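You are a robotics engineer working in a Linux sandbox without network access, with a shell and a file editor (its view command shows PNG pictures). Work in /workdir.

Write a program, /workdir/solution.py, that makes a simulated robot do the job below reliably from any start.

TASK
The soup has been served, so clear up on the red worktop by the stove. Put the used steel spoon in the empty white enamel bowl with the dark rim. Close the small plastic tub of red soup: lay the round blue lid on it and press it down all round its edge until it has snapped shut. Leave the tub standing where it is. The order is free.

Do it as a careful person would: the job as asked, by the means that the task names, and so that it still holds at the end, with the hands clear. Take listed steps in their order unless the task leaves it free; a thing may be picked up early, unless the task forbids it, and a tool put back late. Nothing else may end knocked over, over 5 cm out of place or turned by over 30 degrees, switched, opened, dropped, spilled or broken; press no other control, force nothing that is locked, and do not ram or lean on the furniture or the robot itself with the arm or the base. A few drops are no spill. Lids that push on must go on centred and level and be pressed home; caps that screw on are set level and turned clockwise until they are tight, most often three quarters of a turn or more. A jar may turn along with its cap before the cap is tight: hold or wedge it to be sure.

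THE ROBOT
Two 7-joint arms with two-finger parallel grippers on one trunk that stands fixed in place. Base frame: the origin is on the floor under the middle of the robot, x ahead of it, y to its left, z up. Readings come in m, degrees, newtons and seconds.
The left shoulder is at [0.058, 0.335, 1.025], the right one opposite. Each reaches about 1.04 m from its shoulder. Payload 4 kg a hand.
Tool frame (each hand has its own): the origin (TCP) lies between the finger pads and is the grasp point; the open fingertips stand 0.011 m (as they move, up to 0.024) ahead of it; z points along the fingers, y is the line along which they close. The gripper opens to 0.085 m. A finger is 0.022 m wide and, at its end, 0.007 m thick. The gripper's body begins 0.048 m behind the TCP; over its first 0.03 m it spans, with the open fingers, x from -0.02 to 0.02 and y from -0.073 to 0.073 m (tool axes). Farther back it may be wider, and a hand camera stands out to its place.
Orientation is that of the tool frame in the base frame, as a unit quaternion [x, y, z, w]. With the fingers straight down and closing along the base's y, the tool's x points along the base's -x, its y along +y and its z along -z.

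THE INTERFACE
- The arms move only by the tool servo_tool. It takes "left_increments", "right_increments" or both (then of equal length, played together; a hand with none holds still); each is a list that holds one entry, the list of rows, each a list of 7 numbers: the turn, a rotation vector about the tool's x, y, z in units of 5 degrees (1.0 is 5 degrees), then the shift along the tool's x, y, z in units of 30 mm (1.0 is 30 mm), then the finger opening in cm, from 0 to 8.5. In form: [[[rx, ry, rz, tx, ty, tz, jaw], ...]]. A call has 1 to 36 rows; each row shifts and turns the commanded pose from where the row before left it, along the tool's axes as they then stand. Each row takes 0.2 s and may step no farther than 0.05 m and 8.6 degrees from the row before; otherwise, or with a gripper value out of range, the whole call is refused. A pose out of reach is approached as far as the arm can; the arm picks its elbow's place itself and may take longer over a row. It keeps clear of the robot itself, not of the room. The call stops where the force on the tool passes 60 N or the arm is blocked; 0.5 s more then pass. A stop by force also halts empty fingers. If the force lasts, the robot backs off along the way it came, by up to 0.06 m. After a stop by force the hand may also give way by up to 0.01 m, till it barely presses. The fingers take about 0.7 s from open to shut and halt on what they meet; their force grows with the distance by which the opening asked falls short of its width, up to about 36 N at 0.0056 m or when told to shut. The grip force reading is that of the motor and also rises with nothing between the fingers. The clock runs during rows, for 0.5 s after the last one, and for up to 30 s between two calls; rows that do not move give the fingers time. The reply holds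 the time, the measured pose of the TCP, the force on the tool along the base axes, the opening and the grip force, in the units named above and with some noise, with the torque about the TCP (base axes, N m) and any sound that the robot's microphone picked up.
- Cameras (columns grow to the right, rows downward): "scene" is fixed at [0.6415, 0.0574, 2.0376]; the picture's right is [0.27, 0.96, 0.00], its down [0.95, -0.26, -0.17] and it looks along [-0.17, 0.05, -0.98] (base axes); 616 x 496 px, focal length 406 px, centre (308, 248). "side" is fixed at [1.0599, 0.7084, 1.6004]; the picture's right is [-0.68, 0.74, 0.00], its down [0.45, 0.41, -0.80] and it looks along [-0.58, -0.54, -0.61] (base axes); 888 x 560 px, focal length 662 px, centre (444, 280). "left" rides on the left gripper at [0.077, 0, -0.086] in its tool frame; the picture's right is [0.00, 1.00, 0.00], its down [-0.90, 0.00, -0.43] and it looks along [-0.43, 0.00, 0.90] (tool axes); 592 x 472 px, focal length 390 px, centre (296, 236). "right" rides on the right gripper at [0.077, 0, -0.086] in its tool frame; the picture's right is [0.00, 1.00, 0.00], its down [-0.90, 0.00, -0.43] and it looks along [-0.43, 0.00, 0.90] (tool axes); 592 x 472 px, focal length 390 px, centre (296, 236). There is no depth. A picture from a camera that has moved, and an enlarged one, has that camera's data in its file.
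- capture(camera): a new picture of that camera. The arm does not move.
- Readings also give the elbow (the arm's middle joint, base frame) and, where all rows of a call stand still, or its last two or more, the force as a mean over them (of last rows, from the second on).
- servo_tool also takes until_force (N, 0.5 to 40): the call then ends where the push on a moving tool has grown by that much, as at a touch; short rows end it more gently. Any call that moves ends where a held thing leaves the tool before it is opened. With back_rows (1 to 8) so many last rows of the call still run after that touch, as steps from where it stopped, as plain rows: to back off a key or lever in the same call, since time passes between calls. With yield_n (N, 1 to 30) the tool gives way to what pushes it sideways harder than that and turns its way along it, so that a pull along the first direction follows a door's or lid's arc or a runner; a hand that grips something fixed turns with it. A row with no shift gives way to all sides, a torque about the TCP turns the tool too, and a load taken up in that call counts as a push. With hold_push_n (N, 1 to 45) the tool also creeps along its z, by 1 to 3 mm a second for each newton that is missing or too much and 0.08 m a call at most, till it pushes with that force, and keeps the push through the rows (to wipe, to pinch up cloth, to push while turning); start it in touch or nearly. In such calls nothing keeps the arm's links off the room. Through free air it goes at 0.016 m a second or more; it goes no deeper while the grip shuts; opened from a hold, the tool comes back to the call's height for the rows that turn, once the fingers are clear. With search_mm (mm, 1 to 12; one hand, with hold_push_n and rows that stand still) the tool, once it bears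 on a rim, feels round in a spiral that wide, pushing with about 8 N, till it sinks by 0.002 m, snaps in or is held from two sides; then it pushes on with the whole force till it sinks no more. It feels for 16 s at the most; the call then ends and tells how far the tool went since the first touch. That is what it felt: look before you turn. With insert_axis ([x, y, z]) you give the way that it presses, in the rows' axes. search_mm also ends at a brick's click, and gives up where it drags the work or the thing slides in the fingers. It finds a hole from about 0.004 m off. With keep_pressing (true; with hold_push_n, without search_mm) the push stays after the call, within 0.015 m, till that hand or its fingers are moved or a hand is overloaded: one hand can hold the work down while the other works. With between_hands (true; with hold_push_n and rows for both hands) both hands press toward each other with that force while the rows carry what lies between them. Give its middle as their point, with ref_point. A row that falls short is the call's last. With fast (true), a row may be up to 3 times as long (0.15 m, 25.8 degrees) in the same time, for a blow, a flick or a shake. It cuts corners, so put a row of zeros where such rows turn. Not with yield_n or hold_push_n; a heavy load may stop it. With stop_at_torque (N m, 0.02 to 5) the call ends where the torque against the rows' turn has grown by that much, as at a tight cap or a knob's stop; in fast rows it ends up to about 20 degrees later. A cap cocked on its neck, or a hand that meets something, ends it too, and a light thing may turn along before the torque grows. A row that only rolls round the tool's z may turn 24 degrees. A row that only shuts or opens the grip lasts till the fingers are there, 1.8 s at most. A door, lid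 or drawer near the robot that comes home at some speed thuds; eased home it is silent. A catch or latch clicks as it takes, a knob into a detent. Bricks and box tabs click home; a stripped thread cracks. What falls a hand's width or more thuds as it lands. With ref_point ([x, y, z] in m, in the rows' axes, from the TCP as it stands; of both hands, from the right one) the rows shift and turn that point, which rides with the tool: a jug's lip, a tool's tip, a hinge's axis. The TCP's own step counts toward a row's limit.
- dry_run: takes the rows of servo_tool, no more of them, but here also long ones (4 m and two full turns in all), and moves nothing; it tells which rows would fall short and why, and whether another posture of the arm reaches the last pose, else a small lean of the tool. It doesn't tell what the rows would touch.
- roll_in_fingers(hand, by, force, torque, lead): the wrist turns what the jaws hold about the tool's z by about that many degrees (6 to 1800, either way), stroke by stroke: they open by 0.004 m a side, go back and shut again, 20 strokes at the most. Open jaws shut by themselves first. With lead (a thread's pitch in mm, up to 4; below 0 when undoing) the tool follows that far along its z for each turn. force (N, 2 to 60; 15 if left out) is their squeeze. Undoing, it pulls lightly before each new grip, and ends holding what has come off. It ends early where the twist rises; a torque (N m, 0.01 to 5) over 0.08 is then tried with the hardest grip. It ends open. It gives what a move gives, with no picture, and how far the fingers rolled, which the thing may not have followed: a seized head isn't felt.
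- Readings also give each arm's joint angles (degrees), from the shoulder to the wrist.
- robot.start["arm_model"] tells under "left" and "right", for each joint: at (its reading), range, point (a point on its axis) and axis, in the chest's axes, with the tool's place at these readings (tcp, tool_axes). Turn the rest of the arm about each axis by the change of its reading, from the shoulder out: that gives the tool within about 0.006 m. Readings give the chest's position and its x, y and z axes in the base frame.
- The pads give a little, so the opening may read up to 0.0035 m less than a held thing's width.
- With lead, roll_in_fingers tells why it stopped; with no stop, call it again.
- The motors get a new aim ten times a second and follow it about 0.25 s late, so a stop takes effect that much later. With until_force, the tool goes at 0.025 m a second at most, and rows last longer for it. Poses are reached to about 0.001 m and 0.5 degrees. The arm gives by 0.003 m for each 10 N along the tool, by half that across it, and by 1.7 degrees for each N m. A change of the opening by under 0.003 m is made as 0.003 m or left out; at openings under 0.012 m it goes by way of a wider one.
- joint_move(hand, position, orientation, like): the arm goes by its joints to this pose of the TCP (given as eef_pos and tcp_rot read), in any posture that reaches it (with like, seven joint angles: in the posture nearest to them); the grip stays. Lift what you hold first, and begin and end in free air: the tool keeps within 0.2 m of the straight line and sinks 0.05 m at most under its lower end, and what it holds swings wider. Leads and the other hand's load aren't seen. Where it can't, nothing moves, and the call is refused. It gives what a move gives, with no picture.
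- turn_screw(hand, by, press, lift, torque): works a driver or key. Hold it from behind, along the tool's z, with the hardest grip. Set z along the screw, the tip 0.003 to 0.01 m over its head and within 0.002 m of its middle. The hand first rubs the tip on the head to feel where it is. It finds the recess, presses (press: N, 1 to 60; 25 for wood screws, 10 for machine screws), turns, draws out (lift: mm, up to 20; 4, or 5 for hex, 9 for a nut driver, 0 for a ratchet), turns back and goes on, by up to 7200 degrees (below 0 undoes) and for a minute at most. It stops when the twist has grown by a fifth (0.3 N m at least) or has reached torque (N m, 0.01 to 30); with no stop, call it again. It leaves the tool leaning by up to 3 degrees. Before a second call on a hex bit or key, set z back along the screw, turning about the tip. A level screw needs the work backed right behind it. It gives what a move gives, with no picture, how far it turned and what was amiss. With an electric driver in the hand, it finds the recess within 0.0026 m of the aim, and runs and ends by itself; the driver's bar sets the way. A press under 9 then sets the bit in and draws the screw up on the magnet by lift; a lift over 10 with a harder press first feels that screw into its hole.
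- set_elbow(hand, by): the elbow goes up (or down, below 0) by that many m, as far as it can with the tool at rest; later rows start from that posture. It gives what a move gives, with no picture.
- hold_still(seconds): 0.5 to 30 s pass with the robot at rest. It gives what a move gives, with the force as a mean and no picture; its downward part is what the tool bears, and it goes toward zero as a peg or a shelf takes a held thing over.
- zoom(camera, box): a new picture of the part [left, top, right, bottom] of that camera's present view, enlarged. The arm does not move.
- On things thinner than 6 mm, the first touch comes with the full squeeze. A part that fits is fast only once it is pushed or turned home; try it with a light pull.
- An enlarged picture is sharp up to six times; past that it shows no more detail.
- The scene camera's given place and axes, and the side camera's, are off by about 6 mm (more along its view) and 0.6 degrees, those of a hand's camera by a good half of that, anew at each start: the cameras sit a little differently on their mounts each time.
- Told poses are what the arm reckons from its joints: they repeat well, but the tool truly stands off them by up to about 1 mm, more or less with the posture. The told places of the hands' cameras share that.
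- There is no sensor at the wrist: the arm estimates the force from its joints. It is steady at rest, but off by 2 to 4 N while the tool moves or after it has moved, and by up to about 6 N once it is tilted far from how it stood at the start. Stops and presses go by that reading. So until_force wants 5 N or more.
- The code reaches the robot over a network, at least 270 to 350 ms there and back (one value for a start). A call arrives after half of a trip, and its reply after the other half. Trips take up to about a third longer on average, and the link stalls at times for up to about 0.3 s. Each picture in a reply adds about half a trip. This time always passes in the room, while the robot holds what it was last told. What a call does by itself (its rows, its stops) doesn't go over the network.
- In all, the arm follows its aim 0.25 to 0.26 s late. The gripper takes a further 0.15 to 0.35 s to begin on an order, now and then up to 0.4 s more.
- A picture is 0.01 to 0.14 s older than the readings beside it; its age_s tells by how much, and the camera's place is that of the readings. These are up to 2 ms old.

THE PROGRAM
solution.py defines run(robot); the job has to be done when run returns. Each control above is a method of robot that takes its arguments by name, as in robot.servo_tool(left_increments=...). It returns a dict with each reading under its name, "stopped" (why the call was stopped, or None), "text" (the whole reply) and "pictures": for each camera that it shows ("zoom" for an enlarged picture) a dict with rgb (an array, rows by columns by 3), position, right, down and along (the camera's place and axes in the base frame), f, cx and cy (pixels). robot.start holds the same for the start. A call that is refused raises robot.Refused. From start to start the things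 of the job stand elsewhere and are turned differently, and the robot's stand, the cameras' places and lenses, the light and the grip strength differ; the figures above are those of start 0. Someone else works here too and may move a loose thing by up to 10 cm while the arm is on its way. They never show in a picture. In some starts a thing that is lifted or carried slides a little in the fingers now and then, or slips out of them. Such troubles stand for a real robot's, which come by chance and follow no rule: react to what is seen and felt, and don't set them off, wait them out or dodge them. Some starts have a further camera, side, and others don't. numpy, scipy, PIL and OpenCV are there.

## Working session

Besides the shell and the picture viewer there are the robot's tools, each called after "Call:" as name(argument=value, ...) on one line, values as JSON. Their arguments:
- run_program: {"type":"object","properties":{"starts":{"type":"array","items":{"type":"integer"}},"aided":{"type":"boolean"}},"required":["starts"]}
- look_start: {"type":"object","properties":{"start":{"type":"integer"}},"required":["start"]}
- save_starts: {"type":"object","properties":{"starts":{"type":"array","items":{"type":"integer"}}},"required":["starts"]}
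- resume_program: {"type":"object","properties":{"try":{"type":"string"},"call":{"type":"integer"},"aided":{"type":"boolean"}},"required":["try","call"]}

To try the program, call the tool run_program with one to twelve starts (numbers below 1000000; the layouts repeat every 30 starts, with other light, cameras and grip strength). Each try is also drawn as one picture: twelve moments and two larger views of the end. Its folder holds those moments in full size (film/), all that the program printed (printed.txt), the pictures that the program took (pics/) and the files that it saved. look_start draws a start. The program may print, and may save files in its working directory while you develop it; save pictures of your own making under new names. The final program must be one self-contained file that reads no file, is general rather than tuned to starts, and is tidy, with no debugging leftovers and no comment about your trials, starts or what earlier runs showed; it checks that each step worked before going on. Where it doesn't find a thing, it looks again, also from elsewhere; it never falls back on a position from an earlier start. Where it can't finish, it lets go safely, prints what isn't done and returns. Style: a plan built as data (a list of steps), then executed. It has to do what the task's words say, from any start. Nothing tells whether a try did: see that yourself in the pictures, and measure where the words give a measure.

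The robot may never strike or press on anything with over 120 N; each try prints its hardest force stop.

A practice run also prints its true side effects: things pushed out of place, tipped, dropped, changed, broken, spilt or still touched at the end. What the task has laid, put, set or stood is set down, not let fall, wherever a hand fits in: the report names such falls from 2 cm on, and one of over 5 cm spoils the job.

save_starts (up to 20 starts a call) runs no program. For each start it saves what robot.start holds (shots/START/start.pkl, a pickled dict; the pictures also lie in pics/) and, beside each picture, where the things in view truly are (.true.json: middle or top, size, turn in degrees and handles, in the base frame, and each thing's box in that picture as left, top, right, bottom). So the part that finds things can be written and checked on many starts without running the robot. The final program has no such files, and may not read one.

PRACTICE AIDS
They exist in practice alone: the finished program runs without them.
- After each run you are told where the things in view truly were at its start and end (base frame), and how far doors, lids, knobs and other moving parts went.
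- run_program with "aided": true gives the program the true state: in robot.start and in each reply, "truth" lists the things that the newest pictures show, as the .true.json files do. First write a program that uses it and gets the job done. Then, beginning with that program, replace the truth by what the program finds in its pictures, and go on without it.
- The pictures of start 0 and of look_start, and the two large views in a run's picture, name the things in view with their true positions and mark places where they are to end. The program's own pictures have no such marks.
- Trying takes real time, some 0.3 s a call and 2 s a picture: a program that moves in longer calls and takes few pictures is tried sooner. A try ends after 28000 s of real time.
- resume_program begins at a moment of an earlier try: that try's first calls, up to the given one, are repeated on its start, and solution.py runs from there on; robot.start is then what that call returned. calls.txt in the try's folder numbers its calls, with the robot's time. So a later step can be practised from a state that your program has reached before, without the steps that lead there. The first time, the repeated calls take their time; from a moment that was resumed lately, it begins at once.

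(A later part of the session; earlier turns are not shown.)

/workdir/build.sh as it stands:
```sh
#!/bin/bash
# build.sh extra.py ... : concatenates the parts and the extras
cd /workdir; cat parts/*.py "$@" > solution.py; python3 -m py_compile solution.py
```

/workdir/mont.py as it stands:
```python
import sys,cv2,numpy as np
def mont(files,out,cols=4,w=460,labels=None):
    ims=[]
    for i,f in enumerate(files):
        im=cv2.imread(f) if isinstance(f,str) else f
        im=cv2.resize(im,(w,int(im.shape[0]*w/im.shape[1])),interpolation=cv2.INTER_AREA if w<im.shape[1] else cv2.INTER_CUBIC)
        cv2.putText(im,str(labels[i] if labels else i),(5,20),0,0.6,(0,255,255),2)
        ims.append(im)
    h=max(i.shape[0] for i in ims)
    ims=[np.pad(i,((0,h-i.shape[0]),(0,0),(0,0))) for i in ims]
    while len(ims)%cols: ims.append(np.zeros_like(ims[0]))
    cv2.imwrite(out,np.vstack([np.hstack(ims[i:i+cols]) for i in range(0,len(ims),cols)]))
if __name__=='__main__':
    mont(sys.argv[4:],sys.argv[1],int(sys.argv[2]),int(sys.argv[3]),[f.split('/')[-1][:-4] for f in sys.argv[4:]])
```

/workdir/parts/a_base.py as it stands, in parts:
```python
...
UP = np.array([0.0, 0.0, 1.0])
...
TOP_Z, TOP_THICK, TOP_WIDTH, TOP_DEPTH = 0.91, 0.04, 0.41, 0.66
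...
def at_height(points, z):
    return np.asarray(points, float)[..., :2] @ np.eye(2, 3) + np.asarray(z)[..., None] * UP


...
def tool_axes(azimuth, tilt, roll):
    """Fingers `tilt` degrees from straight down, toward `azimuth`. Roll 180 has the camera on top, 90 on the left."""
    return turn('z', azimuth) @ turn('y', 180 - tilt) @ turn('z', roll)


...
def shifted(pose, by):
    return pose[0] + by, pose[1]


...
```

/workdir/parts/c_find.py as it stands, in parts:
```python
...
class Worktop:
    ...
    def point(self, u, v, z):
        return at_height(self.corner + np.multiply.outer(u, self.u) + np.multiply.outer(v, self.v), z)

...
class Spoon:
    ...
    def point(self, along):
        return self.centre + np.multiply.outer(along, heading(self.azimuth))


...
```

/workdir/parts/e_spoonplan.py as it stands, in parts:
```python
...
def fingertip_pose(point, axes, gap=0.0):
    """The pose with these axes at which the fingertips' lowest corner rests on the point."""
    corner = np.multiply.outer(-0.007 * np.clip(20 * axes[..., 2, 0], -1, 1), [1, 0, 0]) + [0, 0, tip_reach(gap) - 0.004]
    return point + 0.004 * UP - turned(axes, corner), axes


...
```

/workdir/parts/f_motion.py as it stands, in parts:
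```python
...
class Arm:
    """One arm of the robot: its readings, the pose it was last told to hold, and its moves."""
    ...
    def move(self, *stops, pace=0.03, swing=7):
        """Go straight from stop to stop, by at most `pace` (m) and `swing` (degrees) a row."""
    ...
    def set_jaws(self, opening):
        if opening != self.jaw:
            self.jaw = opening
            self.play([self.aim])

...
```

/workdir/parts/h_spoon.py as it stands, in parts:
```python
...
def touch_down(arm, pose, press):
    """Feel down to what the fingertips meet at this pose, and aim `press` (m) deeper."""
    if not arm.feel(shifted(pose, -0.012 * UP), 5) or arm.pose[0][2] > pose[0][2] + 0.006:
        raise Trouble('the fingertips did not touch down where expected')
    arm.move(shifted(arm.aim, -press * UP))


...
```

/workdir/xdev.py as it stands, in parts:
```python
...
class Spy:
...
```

Call:
run_program(starts=[1,0,3], aided=true)

```text
start 1: the program crashed; ended at 50 s after 17 calls; force stops 0; side effects: none; picture: runs/018_start1/film.png
truly, at the start (base frame, m): spoon middle [0.65, 0.146, 0.914], turned -128.0 degrees; enamel bowl middle [0.91, -0.04, 0.953], turned -46.0 degrees; soup tub middle [0.771, -0.2, 0.945], turned 133.0 degrees; soup tub lid middle [0.609, -0.071, 0.915], turned -135.0 degrees
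truly, at the end (base frame, m): spoon middle [0.65, 0.146, 0.914], turned -127.0 degrees; enamel bowl middle [0.91, -0.04, 0.953], turned -46.0 degrees; soup tub middle [0.771, -0.2, 0.945], turned 133.0 degrees; front right burner knob middle [0.729, 0.374, 0.824], turned to 0.0 degrees (shut 0.0, open 170.0); soup tub lid middle [0.609, -0.071, 0.915], turned -135.0 degrees; stove-side top drawer middle [0.725, -0.015, 0.768], slid to 0.0 (shut 0.0, open 0.41); back right burner knob middle [0.796, 0.442, 0.824], turned to 0.0 degrees (shut 0.0, open 170.0); stove-side second drawer middle [0.725, -0.014, 0.602], slid to 0.0 (shut 0.0, open 0.41)
truly, parts that move: stove-side top drawer slides from 0 (shut) to 410 (open) mm: 0 at the start, 0 to 0 on the way, 0 at the end; front right burner knob turns from 0 (shut) to 170 (open) degrees: 0 at the start, 0 to 0 on the way, 0 at the end; back right burner knob turns from 0 (shut) to 170 (open) degrees: 0 at the start, 0 to 0 on the way, 0 at the end; stove-side second drawer slides from 0 (shut) to 410 (open) mm: 0 at the start, 0 to 0 on the way, 0 at the end
vo_tool r t=30 [0.3001, -0.4804, 1.2001] F [0.2, 3.5, 0.4] gap 0.04 [ 16 -23  35  95   6  85  20]
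  #7 joint_move r t=35 [0.5927, 0.1222, 1.1593] F [2.4, 1.1, -0.5] gap 0.04 [ 22  35 -34  50  17  66   4]
  #8 servo_tool r t=37 [0.6873, 0.1927, 1.0341] F [0.5, 2.1, -0.1] gap 0.04 [ 29  56 -30  32  20  62   8]
  #9 capture right spoon [0.65, 0.146, 0.914] y-128.0 t0 [0.91, 0.919]; bowl [0.91, -0.04, 0.953] y-46.0 t0 [0.91, 0.995]; tub [0.771, -0.2, 0.945] y133.0 t0 [0.91, 0.98]; lid [0.609, -0.071, 0.915] y-135.0 t0 [0.91, 0.92]
    fit_spoon -> (Spoon(centre=array([0.6502, 0.149 , 0.91  ]), azimuth=np.float64(231.84181003780174)), 0.791)
  #10 servo_tool r t=39 [0.6856, 0.1935, 0.9598] F [0.6, 3.3, 0.8] gap 0.04 [ 28  57 -28  45  21  49   6]
  #11 servo_tool r t=40 [0.6855, 0.1939, 0.9454] F [1.5, 2.0, 0.0] gap 0.04 [ 27  58 -30  46  23  48   4]
  #12 servo_tool r t=41 [0.6854, 0.1941, 0.9472] F [0.9, 1.8, -0.6] gap 0.04 [ 27  58 -30  46  23  48   4]
  #13 servo_tool r t=44 [0.6857, 0.1941, 0.9348] F [1.8, 0.5, -0.3] gap 0.04 [ 27  58 -30  47  23  46   4] stopped in row 11 (right hand): the force on the tool changed by as much as was asked; the
  #14 servo_tool r t=45 [0.6857, 0.1944, 0.9348] F [1.8, 0.7, 1.6] gap 0.04 [ 27  58 -30  47  23  46   4]
  #15 servo_tool r t=47 [0.6849, 0.1955, 0.9364] F [-0.3, 4.0, 4.7] gap 0.0164 [ 27  58 -30  47  23  46   4]
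  #16 servo_tool r t=48 [0.6854, 0.1939, 0.9495] F [-0.6, 2.3, -0.7] gap 0.0164 [ 27  58 -30  46  23  48   5]
  #17 servo_tool r t=50 [0.6844, 0.1938, 0.9529] F [1.7, 1.8, -0.3] gap 0.0 [ 27  57 -30  46  23  49   5] stopped in row 1 (right hand): the held thing left the tool; the commanded pose is now the
Traceback (most recent call last):
  File "solution.py", line 954, in run
    t=_time.process_time(); print(step.__name__); step(job); print(' cpu',_time.process_time()-t)
                                                  ~~~~^^^^^
  File "solution.py", line 897, in pick_up_spoon
    arm.move(carry[1], pace=0.02)
    ~~~~~~~~^^^^^^^^^^^^^^^^^^^^^
  File "solution.py", line 684, in move
    raise Trouble(f'the {self.side} hand stopped: {stopped}')
<run_path>.Trouble: the right hand stopped: stopped in row 1 (right hand): the held thing left the tool; the commanded pose is now the measured one

start 0: the program crashed; ended at 74 s after 26 calls; force stops 0; side effects: none; picture: runs/018_start0/film.png
truly, at the start (base frame, m): spoon middle [0.765, 0.171, 0.914], turned 73.0 degrees; enamel bowl middle [0.849, 0.031, 0.953], turned -49.0 degrees; soup tub middle [0.765, -0.14, 0.945], turned -85.0 degrees; soup tub lid middle [0.597, -0.039, 0.915], turned -135.0 degrees
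truly, at the end (base frame, m): spoon middle [0.756, 0.094, 0.914], turned 79.0 degrees; enamel bowl middle [0.849, 0.031, 0.953], turned -49.0 degrees; soup tub middle [0.765, -0.14, 0.945], turned -85.0 degrees; soup tub lid middle [0.597, -0.039, 0.915], turned -135.0 degrees; stove-side top drawer middle [0.796, -0.014, 0.768], slid to 0.0 (shut 0.0, open 0.41); front right burner knob middle [0.799, 0.375, 0.824], turned to 0.0 degrees (shut 0.0, open 170.0); spoon rest middle [0.947, -0.184, 0.922], turned -135.0 degrees; stove-side second drawer middle [0.795, -0.014, 0.602], slid to 0.0 (shut 0.0, open 0.41); sugar shaker middle [0.841, -0.29, 0.977], turned -135.0 degrees; shaker cap middle [0.841, -0.29, 1.04], turned -135.0 degrees; back right burner knob middle [0.867, 0.442, 0.824], turned to 0.0 degrees (shut 0.0, open 170.0)
truly, parts that move: front right burner knob turns from 0 (shut) to 170 (open) degrees: 0 at the start, 0 to 0 on the way, 0 at the end; stove-side top drawer slides from 0 (shut) to 410 (open) mm: 0 at the start, 0 to 0 on the way, 0 at the end; back right burner knob turns from 0 (shut) to 170 (open) degrees: 0 at the start, 0 to 0 on the way, 0 at the end; stove-side second drawer slides from 0 (shut) to 410 (open) mm: 0 at the start, 0 to 0 on the way, 0 at the end
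p(corner=array([ 0.5003, -0.0161,  0.91  ]), azimuth=np.float64(-44.7844457202991)), 0.832)
    find_tub -> [ 0.7656 -0.1392  0.98  ]
    find_bowl -> [0.8502 0.031  0.994 ]
    find_lid -> [ 0.5978 -0.0394  0.92  ]
    fit_spoon -> (Spoon(centre=array([0.7167, 0.1221, 0.91  ]), azimuth=np.float64(83.50984302899914)), 0.464)
 cpu 6.726584785999999
-0.062 (array([ 0.8959, -0.0146,  1.0224]), array([[ 0.2534, -0.7071,  0.6601],
       [-0.2534, -0.7071, -0.6601],
       [ 0.9336, -0.    , -0.3584]]))
pick_up_spoon
  #17 servo_tool l t=58 [0.6415, 0.1254, 1.2841] F [0.4, -0.1, 1.8] gap 0.04 [ -2  20 -17  53 -16  72  32]
  #18 joint_move l t=62 [0.5624, 0.0881, 1.1603] F [0.0, 0.7, 1.3] gap 0.04 [ 10  30   5  54 -36  95  87]
  #19 servo_tool l t=64 [0.6885, 0.0692, 1.0346] F [-1.5, 0.9, 1.2] gap 0.04 [  9  54   4  32 -36  93  87]
  #20 capture left spoon [0.716, 0.122, 0.914] y84.0 t0 [0.91, 0.919]; bowl [0.849, 0.031, 0.953] y-49.0 t0 [0.91, 0.995]; tub [0.765, -0.14, 0.945] y-85.0 t0 [0.91, 0.98]; lid [0.597, -0.039, 0.915] y-135.0 t0 [0.91, 0.92]
    fit_spoon -> (Spoon(centre=array([0.7163, 0.1218, 0.91  ]), azimuth=np.float64(83.75840384253318)), 0.408)
  #21 servo_tool l t=66 [0.71, 0.0651, 0.9592] F [-0.8, 0.3, -0.4] gap 0.04 [ 10  59   5  35 -37  86  92]
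  #22 servo_tool l t=67 [0.7095, 0.0653, 0.9465] F [-1.6, 0.2, 1.5] gap 0.04 [ 10  59   5  37 -37  85  93]
  #23 servo_tool l t=68 [0.7108, 0.0648, 0.9464] F [-1.5, 0.0, 1.2] gap 0.04 [ 10  60   5  36 -37  85  93]
  #24 servo_tool l t=71 [0.7105, 0.0651, 0.9344] F [-0.9, 0.8, 3.3] gap 0.04 [ 10  60   5  38 -37  83  94] stopped in row 9 (left hand): the force on the tool changed by as much as was asked; the c
  #25 servo_tool l t=72 [0.7106, 0.065, 0.9344] F [-0.7, 0.7, 5.1] gap 0.04 [ 10  60   5  38 -37  83  94]
  #26 servo_tool l t=74 [0.7102, 0.0648, 0.9358] F [-3.2, 1.8, 6.2] gap 0.0 [ 10  60   5  38 -37  83  94]
Traceback (most recent call last):
  File "solution.py", line 954, in run
    t=_time.process_time(); print(step.__name__); step(job); print(' cpu',_time.process_time()-t)
                                                  ~~~~^^^^^
  File "solution.py", line 895, in pick_up_spoon
    raise Trouble('the fingers missed the spoon')
<run_path>.Trouble: the fingers missed the spoon

start 3: the program crashed; ended at 46 s after 15 calls; force stops 0; side effects: none; picture: runs/018_start3/film.png
truly, at the start (base frame, m): spoon middle [0.603, 0.026, 0.914], turned 38.0 degrees; enamel bowl middle [0.841, -0.03, 0.953], turned 46.0 degrees; soup tub middle [0.757, -0.193, 0.945], turned 17.0 degrees; soup tub lid middle [0.636, -0.099, 0.915], turned -135.0 degrees
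truly, at the end (base frame, m): spoon middle [0.602, 0.025, 0.914], turned 38.0 degrees; enamel bowl middle [0.841, -0.03, 0.953], turned 46.0 degrees; soup tub middle [0.757, -0.193, 0.945], turned 17.0 degrees; soup tub lid middle [0.636, -0.099, 0.915], turned -135.0 degrees; stove-side top drawer middle [0.761, -0.05, 0.768], slid to 0.0 (shut 0.0, open 0.41); stove-side second drawer middle [0.76, -0.049, 0.602], slid to 0.0 (shut 0.0, open 0.41); front right burner knob middle [0.764, 0.339, 0.824], turned to 0.0 degrees (shut 0.0, open 170.0)
truly, parts that move: stove-side top drawer slides from 0 (shut) to 410 (open) mm: 0 at the start, 0 to 0 on the way, 0 at the end; stove-side second drawer slides from 0 (shut) to 410 (open) mm: 0 at the start, 0 to 0 on the way, 0 at the end; front right burner knob turns from 0 (shut) to 170 (open) degrees: 0 at the start, 0 to 0 on the way, 0 at the end
    [ 0.9063,  0.    , -0.4226]]))
pick_up_spoon
  #5 servo_tool l t=27 [0.6185, 0.0793, 1.2844] F [-1.4, -0.3, 3.0] gap 0.0396 [  6  17 -13  57 -16  68  29]
  #6 joint_move l t=31 [0.4312, 0.0486, 1.1603] F [-0.2, 0.6, 4.3] gap 0.0396 [  6  33 -41  52  -1 106 100]
  #7 servo_tool l t=34 [0.5549, -0.0097, 1.0356] F [-1.8, -1.8, 4.0] gap 0.0396 [ 17  56 -35  29   7 106 104]
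  #8 capture left spoon [0.603, 0.026, 0.914] y38.0 t0 [0.91, 0.919]; bowl [0.841, -0.03, 0.953] y46.0 t0 [0.91, 0.995]; tub [0.757, -0.193, 0.945] y17.0 t0 [0.91, 0.98]; lid [0.636, -0.099, 0.915] y-135.0 t0 [0.91, 0.92]
    fit_spoon -> (Spoon(centre=array([0.6033, 0.0255, 0.91  ]), azimuth=np.float64(37.446747824201005)), 0.955)
  #9 servo_tool l t=36 [0.555, -0.0112, 0.9608] F [-1.7, -0.1, 3.3] gap 0.0396 [ 14  56 -35  43   7  93 106]
  #10 servo_tool l t=37 [0.5549, -0.0116, 0.9471] F [0.1, 0.9, 3.8] gap 0.0396 [ 14  57 -35  44   7  91 106]
  #11 servo_tool l t=38 [0.5549, -0.0118, 0.9474] F [0.1, 0.8, 3.7] gap 0.0396 [ 14  57 -35  44   7  91 106]
  #12 servo_tool l t=41 [0.5547, -0.012, 0.9345] F [0.1, 0.8, 4.2] gap 0.04 [ 13  57 -35  46   8  89 106] stopped in row 10 (left hand): the force on the tool changed by as much as was asked; the 
  #13 servo_tool l t=42 [0.5547, -0.0121, 0.9345] F [0.1, 0.8, 6.0] gap 0.04 [ 13  57 -35  46   8  89 106]
  #14 servo_tool l t=44 [0.5553, -0.0114, 0.9365] F [0.6, 2.1, 8.5] gap 0.0166 [ 13  57 -35  46   8  89 106]
  #15 servo_tool l t=45 [0.5546, -0.0117, 0.9504] F [0.7, -1.3, 5.1] gap 0.0 [ 14  56 -35  44   7  91 106] stopped in row 3 (left hand): the held thing left the tool; the commanded pose is now the 
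Traceback (most recent call last):
  File "solution.py", line 954, in run
    t=_time.process_time(); print(step.__name__); step(job); print(' cpu',_time.process_time()-t)
                                                  ~~~~^^^^^
  File "solution.py", line 896, in pick_up_spoon
    arm.move(shifted(grasp, 0.015 * UP), pace=0.008)
    ~~~~~~~~^^^^^^^^^^^^^^^^^^^^^^^^^^^^^^^^^^^^^^^^
  File "solution.py", line 684, in move
    raise Trouble(f'the {self.side} hand stopped: {stopped}')
<run_path>.Trouble: the left hand stopped: stopped in row 3 (left hand): the held thing left the tool; the commanded pose is now the measured one
```

```bash
cd /workdir; for s in 1 0 3; do echo == $s; cut -c1-230 runs/018_start$s/printed.txt | head -42; ls runs/018_start$s/pics/*.png; done
```

```text
== 1
survey
  #1 capture scene spoon [0.65, 0.146, 0.914] y-128.0 t0 [0.91, 0.919]; bowl [0.91, -0.04, 0.953] y-46.0 t0 [0.91, 0.995]; tub [0.771, -0.2, 0.945] y133.0 t0 [0.91, 0.98]; lid [0.609, -0.071, 0.915] y-135.0 t0 [0.91, 0.92]
    fit_worktop -> (Worktop(corner=array([ 0.4305, -0.0043,  0.91  ]), azimuth=np.float64(-44.63497421507792)), 0.975)
  #2 joint_move r t=10 [0.3, -0.4805, 1.2] F [-0.4, 3.2, 0.8] gap 0.0853 [ 16 -23  35  95   6  85  20]
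  #3 joint_move l t=20 [0.5709, 0.138, 1.2845] F [-0.1, 0.3, -1.8] gap 0.0853 [ -6   9 -17  68 -21  69  36]
  #4 capture left spoon [0.65, 0.146, 0.914] y-128.0 t0 [0.91, 0.919]; bowl [0.91, -0.04, 0.953] y-46.0 t0 [0.91, 0.995]; tub [0.771, -0.2, 0.945] y133.0 t0 [0.91, 0.98]; lid [0.609, -0.071, 0.915] y-135.0 t0 [0.91, 0.92]
    fit_worktop -> (Worktop(corner=array([ 0.4324, -0.0146,  0.91  ]), azimuth=np.float64(-45.32484736586093)), 1.000)
    find_tub -> [ 0.7733 -0.1992  0.98  ]
    find_bowl -> [ 0.9147 -0.0406  0.994 ]
    find_lid -> [ 0.6107 -0.0709  0.92  ]
    fit_spoon -> (Spoon(centre=array([0.6522, 0.1473, 0.91  ]), azimuth=np.float64(231.81086765065763)), 0.857)
 cpu 3.7941802310000003
choose_spoon_grasp
  #5 joint_move l t=29 [0.2998, 0.4804, 1.2002] F [-1.6, 1.1, -2.5] gap 0.0853 [-46 -15   2  94 -14  87  47]
 cpu 2.9501167209999997
-0.062 (array([0.9621, 0.0158, 1.0323]), array([[ 0.0803,  0.5582,  0.8258],
       [ 0.2797, -0.8078,  0.5188],
       [ 0.9567,  0.1893, -0.221 ]]))
pick_up_spoon
  #6 servo_tool r t=30 [0.3001, -0.4804, 1.2001] F [0.2, 3.5, 0.4] gap 0.04 [ 16 -23  35  95   6  85  20]
  #7 joint_move r t=35 [0.5927, 0.1222, 1.1593] F [2.4, 1.1, -0.5] gap 0.04 [ 22  35 -34  50  17  66   4]
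  #8 servo_tool r t=37 [0.6873, 0.1927, 1.0341] F [0.5, 2.1, -0.1] gap 0.04 [ 29  56 -30  32  20  62   8]
  #9 capture right spoon [0.65, 0.146, 0.914] y-128.0 t0 [0.91, 0.919]; bowl [0.91, -0.04, 0.953] y-46.0 t0 [0.91, 0.995]; tub [0.771, -0.2, 0.945] y133.0 t0 [0.91, 0.98]; lid [0.609, -0.071, 0.915] y-135.0 t0 [0.91, 0.92]
    fit_spoon -> (Spoon(centre=array([0.6502, 0.149 , 0.91  ]), azimuth=np.float64(231.84181003780174)), 0.791)
  #10 servo_tool r t=39 [0.6856, 0.1935, 0.9598] F [0.6, 3.3, 0.8] gap 0.04 [ 28  57 -28  45  21  49   6]
  #11 servo_tool r t=40 [0.6855, 0.1939, 0.9454] F [1.5, 2.0, 0.0] gap 0.04 [ 27  58 -30  46  23  48   4]
  #12 servo_tool r t=41 [0.6854, 0.1941, 0.9472] F [0.9, 1.8, -0.6] gap 0.04 [ 27  58 -30  46  23  48   4]
  #13 servo_tool r t=44 [0.6857, 0.1941, 0.9348] F [1.8, 0.5, -0.3] gap 0.04 [ 27  58 -30  47  23  46   4] stopped in row 11 (right hand): the force on the tool changed by as much as was asked; the
  #14 servo_tool r t=45 [0.6857, 0.1944, 0.9348] F [1.8, 0.7, 1.6] gap 0.04 [ 27  58 -30  47  23  46   4]
  #15 servo_tool r t=47 [0.6849, 0.1955, 0.9364] F [-0.3, 4.0, 4.7] gap 0.0164 [ 27  58 -30  47  23  46   4]
  #16 servo_tool r t=48 [0.6854, 0.1939, 0.9495] F [-0.6, 2.3, -0.7] gap 0.0164 [ 27  58 -30  46  23  48   5]
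  #17 servo_tool r t=50 [0.6844, 0.1938, 0.9529] F [1.7, 1.8, -0.3] gap 0.0 [ 27  57 -30  46  23  49   5] stopped in row 1 (right hand): the held thing left the tool; the commanded pose is now the
Traceback (most recent call last):
  File "solution.py", line 954, in run
    t=_time.process_time(); print(step.__name__); step(job); print(' cpu',_time.process_time()-t)
                                                  ~~~~^^^^^
  File "solution.py", line 897, in pick_up_spoon
    arm.move(carry[1], pace=0.02)
runs/018_start1/pics/000_left.png
runs/018_start1/pics/000_right.png
runs/018_start1/pics/000_scene.png
runs/018_start1/pics/000_side.png
runs/018_start1/pics/001_scene.png
runs/018_start1/pics/006_left.png
runs/018_start1/pics/013_right.png
== 0
survey
  #1 capture scene spoon [0.765, 0.171, 0.914] y73.0 t0 [0.91, 0.919]; bowl [0.849, 0.031, 0.953] y-49.0 t0 [0.91, 0.995]; tub [0.765, -0.14, 0.945] y-85.0 t0 [0.91, 0.98]; lid [0.597, -0.039, 0.915] y-135.0 t0 [0.91, 0.92]
    fit_worktop -> (Worktop(corner=array([ 0.4916, -0.0166,  0.91  ]), azimuth=np.float64(-44.74684528047461)), 0.942)
  #2 joint_move r t=9 [0.2993, -0.4803, 1.1999] F [0.6, -0.2, -0.9] gap 0.0853 [ 14 -22  34  95   6  85  21]
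  #3 joint_move l t=19 [0.633, 0.125, 1.2846] F [-1.6, 1.2, 0.8] gap 0.0853 [ -3  19 -18  55 -16  71  33]
  #4 capture left spoon [0.765, 0.171, 0.914] y73.0 t0 [0.91, 0.919]; bowl [0.849, 0.031, 0.953] y-49.0 t0 [0.91, 0.995]; tub [0.765, -0.14, 0.945] y-85.0 t0 [0.91, 0.98]; lid [0.597, -0.039, 0.915] y-135.0 t0 [0.91, 0.92]
    fit_worktop -> (Worktop(corner=array([ 0.5006, -0.0164,  0.91  ]), azimuth=np.float64(-44.792377682378984)), 0.901)
    find_tub -> [ 0.7656 -0.1392  0.98  ]
    find_bowl -> [0.8503 0.031  0.994 ]
    find_lid -> [ 0.5977 -0.0393  0.92  ]
    fit_spoon -> (Spoon(centre=array([0.7648, 0.1697, 0.91  ]), azimuth=np.float64(72.56703798613508)), 0.659)
 cpu 3.532744911
choose_spoon_grasp
  #5 servo_tool l t=26 [0.633, 0.1251, 1.2847] F [-1.7, 1.2, 0.8] gap 0.0 [ -3  19 -18  55 -16  71  33]
  #6 joint_move l t=28 [0.6457, 0.1717, 1.16] F [-1.0, 0.9, 2.8] gap 0.0 [15 27  0 54  0 80  0]
  #7 servo_tool l t=31 [0.7554, 0.1414, 1.0375] F [0.5, 0.0, 1.0] gap 0.0 [15 46  1 42  0 72  0]
  #8 capture left spoon [0.765, 0.171, 0.914] y73.0 t0 [0.91, 0.919]; bowl [0.849, 0.031, 0.953] y-49.0 t0 [0.91, 0.995]; tub [0.765, -0.14, 0.945] y-85.0 t0 [0.91, 0.98]; lid [0.597, -0.039, 0.915] y-135.0 t0 [0.91, 0.92]
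    fit_spoon -> (Spoon(centre=array([0.7655, 0.1711, 0.91  ]), azimuth=np.float64(72.4096997765488)), 0.712)
  #9 servo_tool l t=33 [0.7549, 0.1413, 0.9629] F [1.1, 1.3, 1.3] gap 0.0 [15 47  0 54  0 59  0]
  #10 servo_tool l t=37 [0.7542, 0.1416, 0.9386] F [0.2, -0.2, 1.2] gap 0.0 [15 48  0 57  0 56  0] stopped in row 16 (left hand): the force on the tool changed by as much as was asked; the 
  #11 servo_tool l t=38 [0.7544, 0.1415, 0.9385] F [-0.7, 0.0, 4.8] gap 0.0 [15 47  0 57  0 55  0]
  #12 servo_tool l t=41 [0.7117, 0.091, 0.9388] F [0.0, 2.0, 7.1] gap 0.0 [ 32  47  15  59   2  59 -39]
  #13 servo_tool l t=44 [0.611, 0.1389, 1.16] F [0.9, 0.1, 1.6] gap 0.0 [ 34  27  15  54   5  83 -36]
  #14 joint_move l t=49 [0.6421, 0.1251, 1.2853] F [0.2, -1.6, 1.5] gap 0.0 [ -2  20 -17  53 -16  72  32]
  #15 servo_tool l t=51 [0.6415, 0.1254, 1.2841] F [0.4, -0.1, 1.8] gap 0.0853 [ -2  20 -17  53 -16  72  32]
  #16 capture left spoon [0.716, 0.122, 0.914] y84.0 t0 [0.91, 0.919]; bowl [0.849, 0.031, 0.953] y-49.0 t0 [0.91, 0.995]; tub [0.765, -0.14, 0.945] y-85.0 t0 [0.91, 0.98]; lid [0.597, -0.039, 0.915] y-135.0 t0 [0.91, 0.92]
    fit_worktop -> (Worktop(corner=array([ 0.5003, -0.0161,  0.91  ]), azimuth=np.float64(-44.7844457202991)), 0.832)
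    find_tub -> [ 0.7656 -0.1392  0.98  ]
    find_bowl -> [0.8502 0.031  0.994 ]
    find_lid -> [ 0.5978 -0.0394  0.92  ]
    fit_spoon -> (Spoon(centre=array([0.7167, 0.1221, 0.91  ]), azimuth=np.float64(83.50984302899914)), 0.464)
 cpu 6.726584785999999
-0.062 (array([ 0.8959, -0.0146,  1.0224]), array([[ 0.2534, -0.7071,  0.6601],
       [-0.2534, -0.7071, -0.6601],
       [ 0.9336, -0.    , -0.3584]]))
pick_up_spoon
  #17 servo_tool l t=58 [0.6415, 0.1254, 1.2841] F [0.4, -0.1, 1.8] gap 0.04 [ -2  20 -17  53 -16  72  32]
  #18 joint_move l t=62 [0.5624, 0.0881, 1.1603] F [0.0, 0.7, 1.3] gap 0.04 [ 10  30   5  54 -36  95  87]
  #19 servo_tool l t=64 [0.6885, 0.0692, 1.0346] F [-1.5, 0.9, 1.2] gap 0.04 [  9  54   4  32 -36  93  87]
  #20 capture left spoon [0.716, 0.122, 0.914] y84.0 t0 [0.91, 0.919]; bowl [0.849, 0.031, 0.953] y-49.0 t0 [0.91, 0.995]; tub [0.765, -0.14, 0.945] y-85.0 t0 [0.91, 0.98]; lid [0.597, -0.039, 0.915] y-135.0 t0 [0.91, 0.92]
    fit_spoon -> (Spoon(centre=array([0.7163, 0.1218, 0.91  ]), azimuth=np.float64(83.75840384253318)), 0.408)
  #21 servo_tool l t=66 [0.71, 0.0651, 0.9592] F [-0.8, 0.3, -0.4] gap 0.04 [ 10  59   5  35 -37  86  92]
runs/018_start0/pics/000_left.png
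runs/018_start0/pics/000_right.png
runs/018_start0/pics/000_scene.png
runs/018_start0/pics/000_side.png
runs/018_start0/pics/001_scene.png
runs/018_start0/pics/006_left.png
runs/018_start0/pics/011_left.png
runs/018_start0/pics/023_left.png
runs/018_start0/pics/029_left.png
== 3
survey
  #1 capture scene spoon [0.603, 0.026, 0.914] y38.0 t0 [0.91, 0.919]; bowl [0.841, -0.03, 0.953] y46.0 t0 [0.91, 0.995]; tub [0.757, -0.193, 0.945] y17.0 t0 [0.91, 0.98]; lid [0.636, -0.099, 0.915] y-135.0 t0 [0.91, 0.92]
    fit_worktop -> (Worktop(corner=array([ 0.4767, -0.0619,  0.91  ]), azimuth=np.float64(-44.921049047070014)), 1.000)
  #2 joint_move r t=10 [0.3002, -0.4802, 1.1999] F [0.6, 3.6, 0.0] gap 0.0853 [ 15 -23  35  95   6  85  20]
  #3 joint_move l t=16 [0.6186, 0.0794, 1.2843] F [-1.4, -0.3, 3.4] gap 0.0853 [  6  18 -13  57 -16  68  29]
  #4 capture left spoon [0.603, 0.026, 0.914] y38.0 t0 [0.91, 0.919]; bowl [0.841, -0.03, 0.953] y46.0 t0 [0.91, 0.995]; tub [0.757, -0.193, 0.945] y17.0 t0 [0.91, 0.98]; lid [0.636, -0.099, 0.915] y-135.0 t0 [0.91, 0.92]
    fit_worktop -> (Worktop(corner=array([ 0.4663, -0.0509,  0.91  ]), azimuth=np.float64(-44.749287988924124)), 0.990)
    find_tub -> [ 0.7586 -0.1911  0.98  ]
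    find_bowl -> [ 0.8437 -0.0302  0.994 ]
    find_lid -> [ 0.6381 -0.0978  0.92  ]
    fit_spoon -> (Spoon(centre=array([0.6048, 0.0271, 0.91  ]), azimuth=np.float64(37.57090003341151)), 0.964)
 cpu 3.966500539
choose_spoon_grasp
 cpu 5.097632990999999
-0.062 (array([ 0.897 , -0.0835,  1.0359]), array([[ 0.2988, -0.7071,  0.6409],
       [-0.2988, -0.7071, -0.6409],
       [ 0.9063,  0.    , -0.4226]]))
pick_up_spoon
  #5 servo_tool l t=27 [0.6185, 0.0793, 1.2844] F [-1.4, -0.3, 3.0] gap 0.0396 [  6  17 -13  57 -16  68  29]
  #6 joint_move l t=31 [0.4312, 0.0486, 1.1603] F [-0.2, 0.6, 4.3] gap 0.0396 [  6  33 -41  52  -1 106 100]
  #7 servo_tool l t=34 [0.5549, -0.0097, 1.0356] F [-1.8, -1.8, 4.0] gap 0.0396 [ 17  56 -35  29   7 106 104]
  #8 capture left spoon [0.603, 0.026, 0.914] y38.0 t0 [0.91, 0.919]; bowl [0.841, -0.03, 0.953] y46.0 t0 [0.91, 0.995]; tub [0.757, -0.193, 0.945] y17.0 t0 [0.91, 0.98]; lid [0.636, -0.099, 0.915] y-135.0 t0 [0.91, 0.92]
    fit_spoon -> (Spoon(centre=array([0.6033, 0.0255, 0.91  ]), azimuth=np.float64(37.446747824201005)), 0.955)
  #9 servo_tool l t=36 [0.555, -0.0112, 0.9608] F [-1.7, -0.1, 3.3] gap 0.0396 [ 14  56 -35  43   7  93 106]
  #10 servo_tool l t=37 [0.5549, -0.0116, 0.9471] F [0.1, 0.9, 3.8] gap 0.0396 [ 14  57 -35  44   7  91 106]
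  #11 servo_tool l t=38 [0.5549, -0.0118, 0.9474] F [0.1, 0.8, 3.7] gap 0.0396 [ 14  57 -35  44   7  91 106]
  #12 servo_tool l t=41 [0.5547, -0.012, 0.9345] F [0.1, 0.8, 4.2] gap 0.04 [ 13  57 -35  46   8  89 106] stopped in row 10 (left hand): the force on the tool changed by as much as was asked; the 
  #13 servo_tool l t=42 [0.5547, -0.0121, 0.9345] F [0.1, 0.8, 6.0] gap 0.04 [ 13  57 -35  46   8  89 106]
  #14 servo_tool l t=44 [0.5553, -0.0114, 0.9365] F [0.6, 2.1, 8.5] gap 0.0166 [ 13  57 -35  46   8  89 106]
  #15 servo_tool l t=45 [0.5546, -0.0117, 0.9504] F [0.7, -1.3, 5.1] gap 0.0 [ 14  56 -35  44   7  91 106] stopped in row 3 (left hand): the held thing left the tool; the commanded pose is now the 
Traceback (most recent call last):
  File "solution.py", line 954, in run
    t=_time.process_time(); print(step.__name__); step(job); print(' cpu',_time.process_time()-t)
                                                  ~~~~^^^^^
  File "solution.py", line 896, in pick_up_spoon
    arm.move(shifted(grasp, 0.015 * UP), pace=0.008)
    ~~~~~~~~^^^^^^^^^^^^^^^^^^^^^^^^^^^^^^^^^^^^^^^^
  File "solution.py", line 684, in move
runs/018_start3/pics/000_left.png
runs/018_start3/pics/000_right.png
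runs/018_start3/pics/000_scene.png
runs/018_start3/pics/000_side.png
runs/018_start3/pics/001_scene.png
runs/018_start3/pics/006_left.png
runs/018_start3/pics/012_left.png
```

View /workdir/runs/018_start0/film.png

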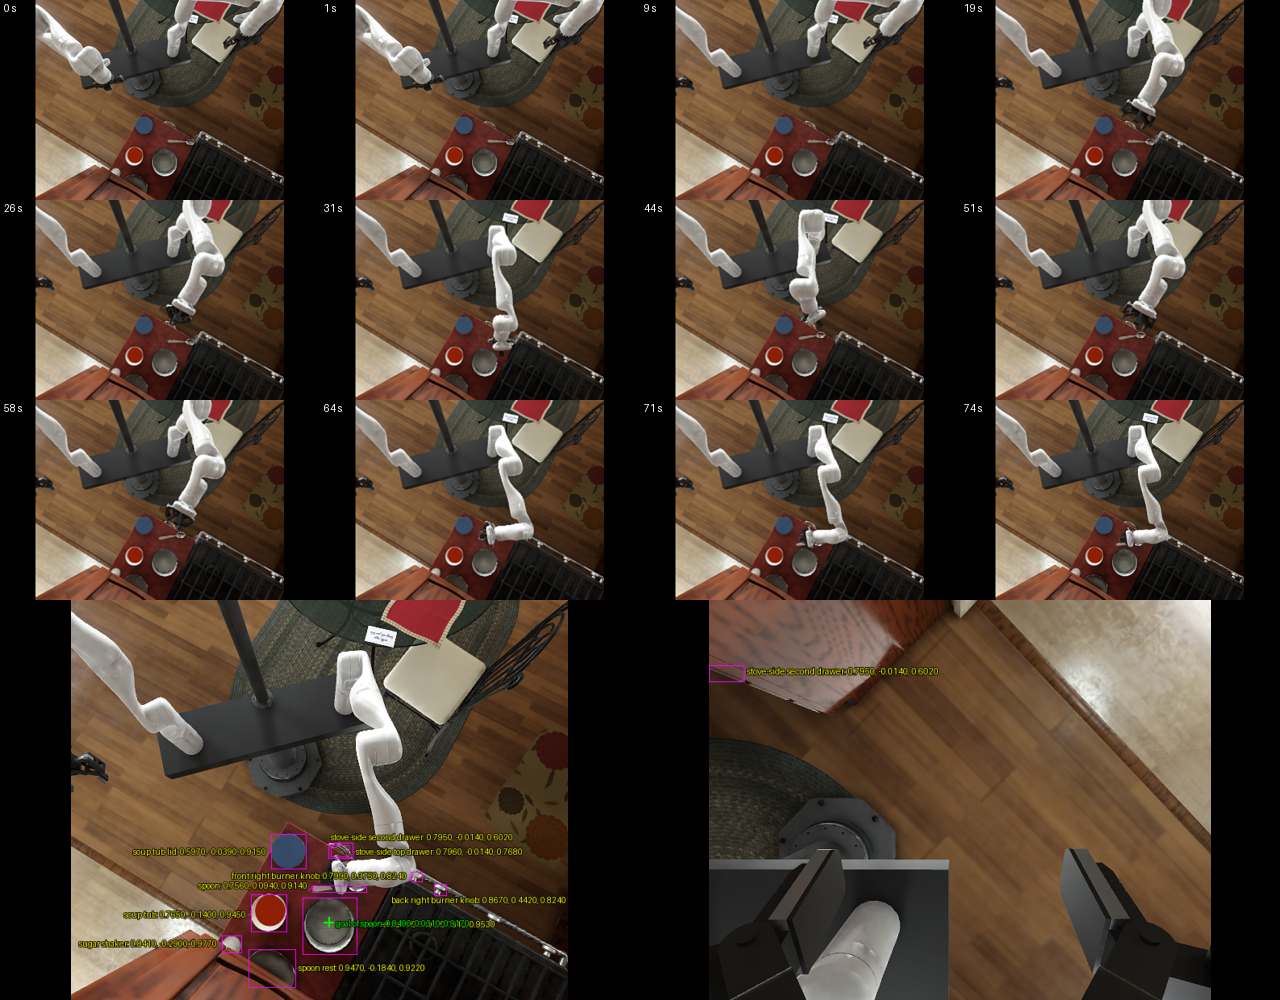

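```bash
cd /workdir; python3 mont.py tmp/m.png 2 592 runs/018_start0/pics/{006_left,029_left}.png runs/018_start1/pics/013_right.png runs/018_start3/pics/012_left.png; cat runs/018_start3/calls.txt | cut -c1-150
```

```text
1 1.1 s capture
2 9.7 s joint_move
3 16.5 s joint_move
4 16.9 s capture
5 26.8 s servo_tool
6 31.4 s joint_move
7 33.7 s servo_tool
8 34.0 s capture
9 35.7 s servo_tool
10 37.0 s servo_tool
11 38.1 s servo_tool
12 41.0 s servo_tool
13 42.0 s servo_tool
14 43.7 s servo_tool
15 45.4 s servo_tool
```

View /workdir/tmp/m.png

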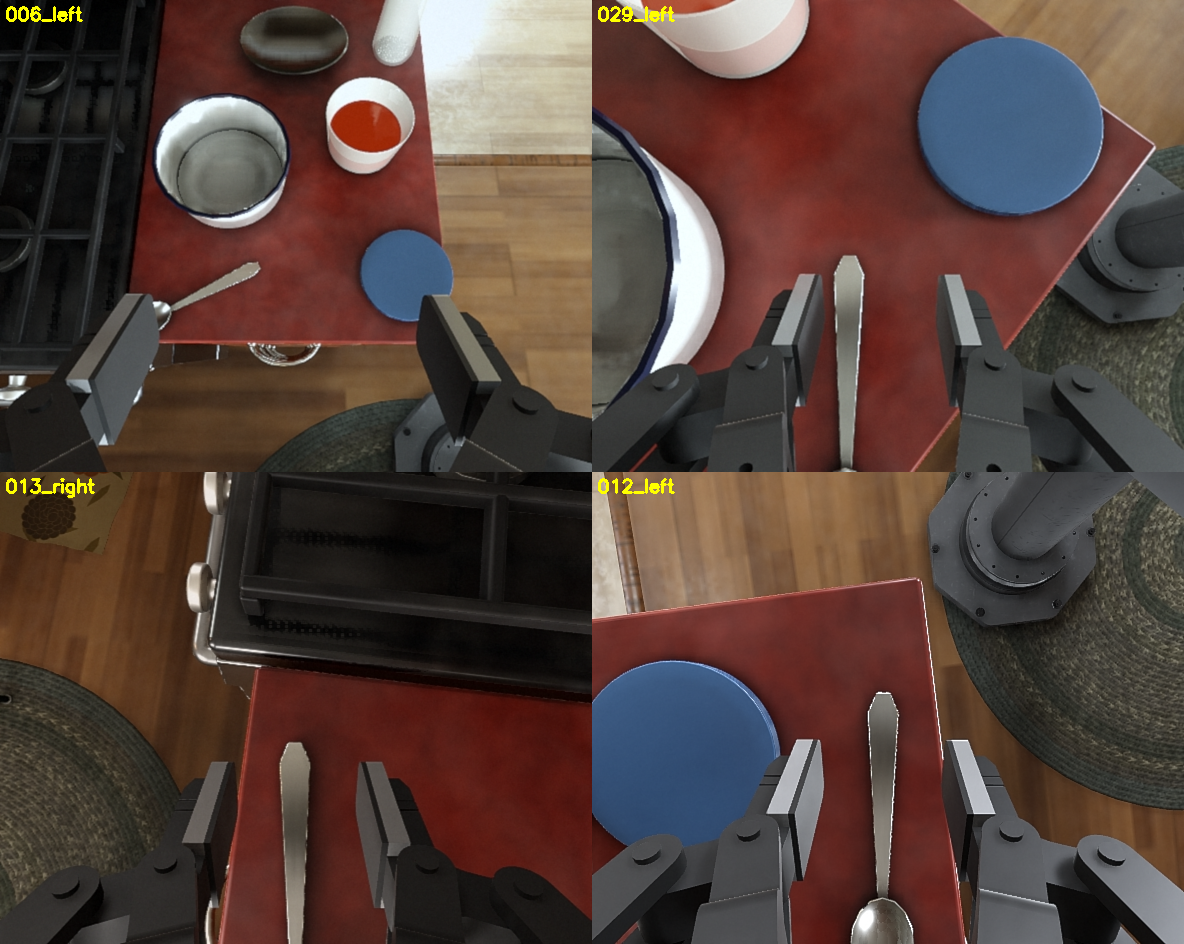

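```bash
cd /workdir; cat > x3.py <<'E'
def run(robot):
    robot=Spy(robot); side='left'
    import types
    arm=Arm.__new__(Arm); arm.robot,arm.side,arm.reply=robot,side,robot.start
    arm.aim,arm.jaw,arm.resting,arm.mount=arm.pose,0.04,False,None
    def sp():
        t={t['name']:t for t in robot.capture(camera='scene')['truth']}.get('spoon'); return Spoon(at_height(t['centre'],TOP_Z),t['yaw'])
    for lean,along,gap,press in ((-33,-0.062,0.04,0.002),(-33,-0.062,0.04,0.002),(-11,-0.062,0.04,0.002),(-11,-0.062,0.03,0.005)):
        print('==',lean,along,gap,press)
        s=sp(); grasp=fingertip_pose(s.point(along),tool_axes(s.azimuth,lean,0))
        try:
            arm.move(shifted(grasp,0.025*UP)); arm.set_jaws(gap); arm.move(shifted(grasp,0.008*UP))
            touch_down(arm,grasp,press); sp()
            arm.set_jaws(0.0); sp()
            arm.move(shifted(grasp,0.015*UP),pace=0.008); sp()
            arm.move(shifted(grasp,0.03*UP),shifted(grasp,0.03*UP+[0.03,0,0]),shifted(grasp,0.03*UP),pace=0.02); sp()
            arm.move(shifted(grasp,0.003*UP),pace=0.008)
        except Trouble as t: print(t)
        arm.set_jaws(0.04)
E
./build.sh xdev.py x3.py
```

```text
(no output)
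```

Call:
resume_program(try="runs/018_start3", call=9, aided=true)

```text
start 3: the program ran to its end; ended at 101 s after 53 calls; force stops 0; side effects: none; picture: runs/019_start3/film.png
truly, at the start (base frame, m): spoon middle [0.603, 0.026, 0.914], turned 38.0 degrees; enamel bowl middle [0.841, -0.03, 0.953], turned 46.0 degrees; soup tub middle [0.757, -0.193, 0.945], turned 17.0 degrees; soup tub lid middle [0.636, -0.099, 0.915], turned -135.0 degrees
truly, at the end (base frame, m): spoon middle [0.601, 0.023, 0.914], turned 37.0 degrees; enamel bowl middle [0.841, -0.03, 0.953], turned 46.0 degrees; soup tub middle [0.757, -0.193, 0.945], turned 17.0 degrees; soup tub lid middle [0.636, -0.099, 0.915], turned -135.0 degrees; stove-side top drawer middle [0.761, -0.05, 0.768], slid to 0.0 (shut 0.0, open 0.41); stove-side second drawer middle [0.76, -0.049, 0.602], slid to 0.0 (shut 0.0, open 0.41); front right burner knob middle [0.764, 0.339, 0.824], turned to 0.0 degrees (shut 0.0, open 170.0)
truly, parts that move: stove-side top drawer slides from 0 (shut) to 410 (open) mm: 0 at the start, 0 to 0 on the way, 0 at the end; stove-side second drawer slides from 0 (shut) to 410 (open) mm: 0 at the start, 0 to 0 on the way, 0 at the end; front right burner knob turns from 0 (shut) to 170 (open) degrees: 0 at the start, 0 to 0 on the way, 0 at the end
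 -1.5, 3.4] gap 0.0166 [ 18  51 -31  54  13  83 102]
  #38 servo_tool l t=83 [0.5488, -0.0147, 0.9381] F [-1.8, -1.0, 3.7] gap 0.04 [ 18  51 -31  53  13  83 102]
== -11 -0.062 0.03 0.005
  #39 capture scene spoon [0.601, 0.024, 0.914] y37.0 t0 [0.91, 0.919]; bowl [0.841, -0.03, 0.953] y46.0 t0 [0.91, 0.995]; tub [0.757, -0.193, 0.945] y17.0 t0 [0.91, 0.98]; lid [0.636, -0.099, 0.915] y-135.0 t0 [0.91, 0.92]
  #40 servo_tool l t=84 [0.5488, -0.0152, 0.9604] F [0.1, 0.5, 3.1] gap 0.04 [ 18  50 -31  51  13  86 102]
  #41 servo_tool l t=86 [0.549, -0.0152, 0.9602] F [-0.7, -0.1, 2.9] gap 0.0299 [ 18  50 -31  51  13  86 102]
  #42 servo_tool l t=87 [0.5484, -0.0148, 0.9431] F [-0.6, 0.1, 4.2] gap 0.0299 [ 18  51 -31  53  13  84 102]
  #43 servo_tool l t=89 [0.5485, -0.0148, 0.9349] F [-1.8, -0.2, 5.3] gap 0.0299 [ 18  51 -31  54  13  82 102] stopped in row 7 (left hand): the force on the tool changed by as much as was asked; the c
  #44 servo_tool l t=90 [0.5485, -0.0151, 0.9348] F [-2.7, 0.4, 11.4] gap 0.0302 [ 18  51 -31  54  13  82 102]
  #45 capture scene spoon [0.601, 0.024, 0.914] y37.0 t0 [0.91, 0.919]; bowl [0.841, -0.03, 0.953] y46.0 t0 [0.91, 0.995]; tub [0.757, -0.193, 0.945] y17.0 t0 [0.91, 0.98]; lid [0.636, -0.099, 0.915] y-135.0 t0 [0.91, 0.92]
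  #46 servo_tool l t=92 [0.5494, -0.0149, 0.9356] F [-4.0, 2.2, 12.8] gap 0.0166 [ 18  51 -31  54  13  82 102]
  #47 capture scene spoon [0.601, 0.024, 0.914] y37.0 t0 [0.91, 0.919]; bowl [0.841, -0.03, 0.953] y46.0 t0 [0.91, 0.995]; tub [0.757, -0.193, 0.945] y17.0 t0 [0.91, 0.98]; lid [0.636, -0.099, 0.915] y-135.0 t0 [0.91, 0.92]
  #48 servo_tool l t=94 [0.5488, -0.0148, 0.9495] F [-3.3, 1.4, 3.6] gap 0.0166 [ 18  51 -31  52  13  85 102]
  #49 capture scene spoon [0.601, 0.024, 0.928] y37.0 t0 [0.923, 0.933]; bowl [0.841, -0.03, 0.953] y46.0 t0 [0.91, 0.995]; tub [0.757, -0.193, 0.945] y17.0 t0 [0.91, 0.98]; lid [0.636, -0.099, 0.915] y-135.0 t0 [0.91, 0.92]
  #50 servo_tool l t=97 [0.5487, -0.0151, 0.9657] F [-0.9, -0.3, 2.1] gap 0.0166 [ 18  50 -31  50  13  86 102]
  #51 capture scene spoon [0.601, 0.023, 0.944] y37.0 t0 [0.939, 0.949]; bowl [0.841, -0.03, 0.953] y46.0 t0 [0.91, 0.995]; tub [0.757, -0.193, 0.945] y17.0 t0 [0.91, 0.98]; lid [0.636, -0.099, 0.915] y-135.0 t0 [0.91, 0.92]
  #52 servo_tool l t=99 [0.5491, -0.0152, 0.9379] F [-2.0, 1.4, 4.3] gap 0.0166 [ 18  51 -31  54  13  83 102]
  #53 servo_tool l t=100 [0.5489, -0.0152, 0.9381] F [-2.0, 1.1, 4.6] gap 0.04 [ 18  51 -31  54  13  83 102]
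```

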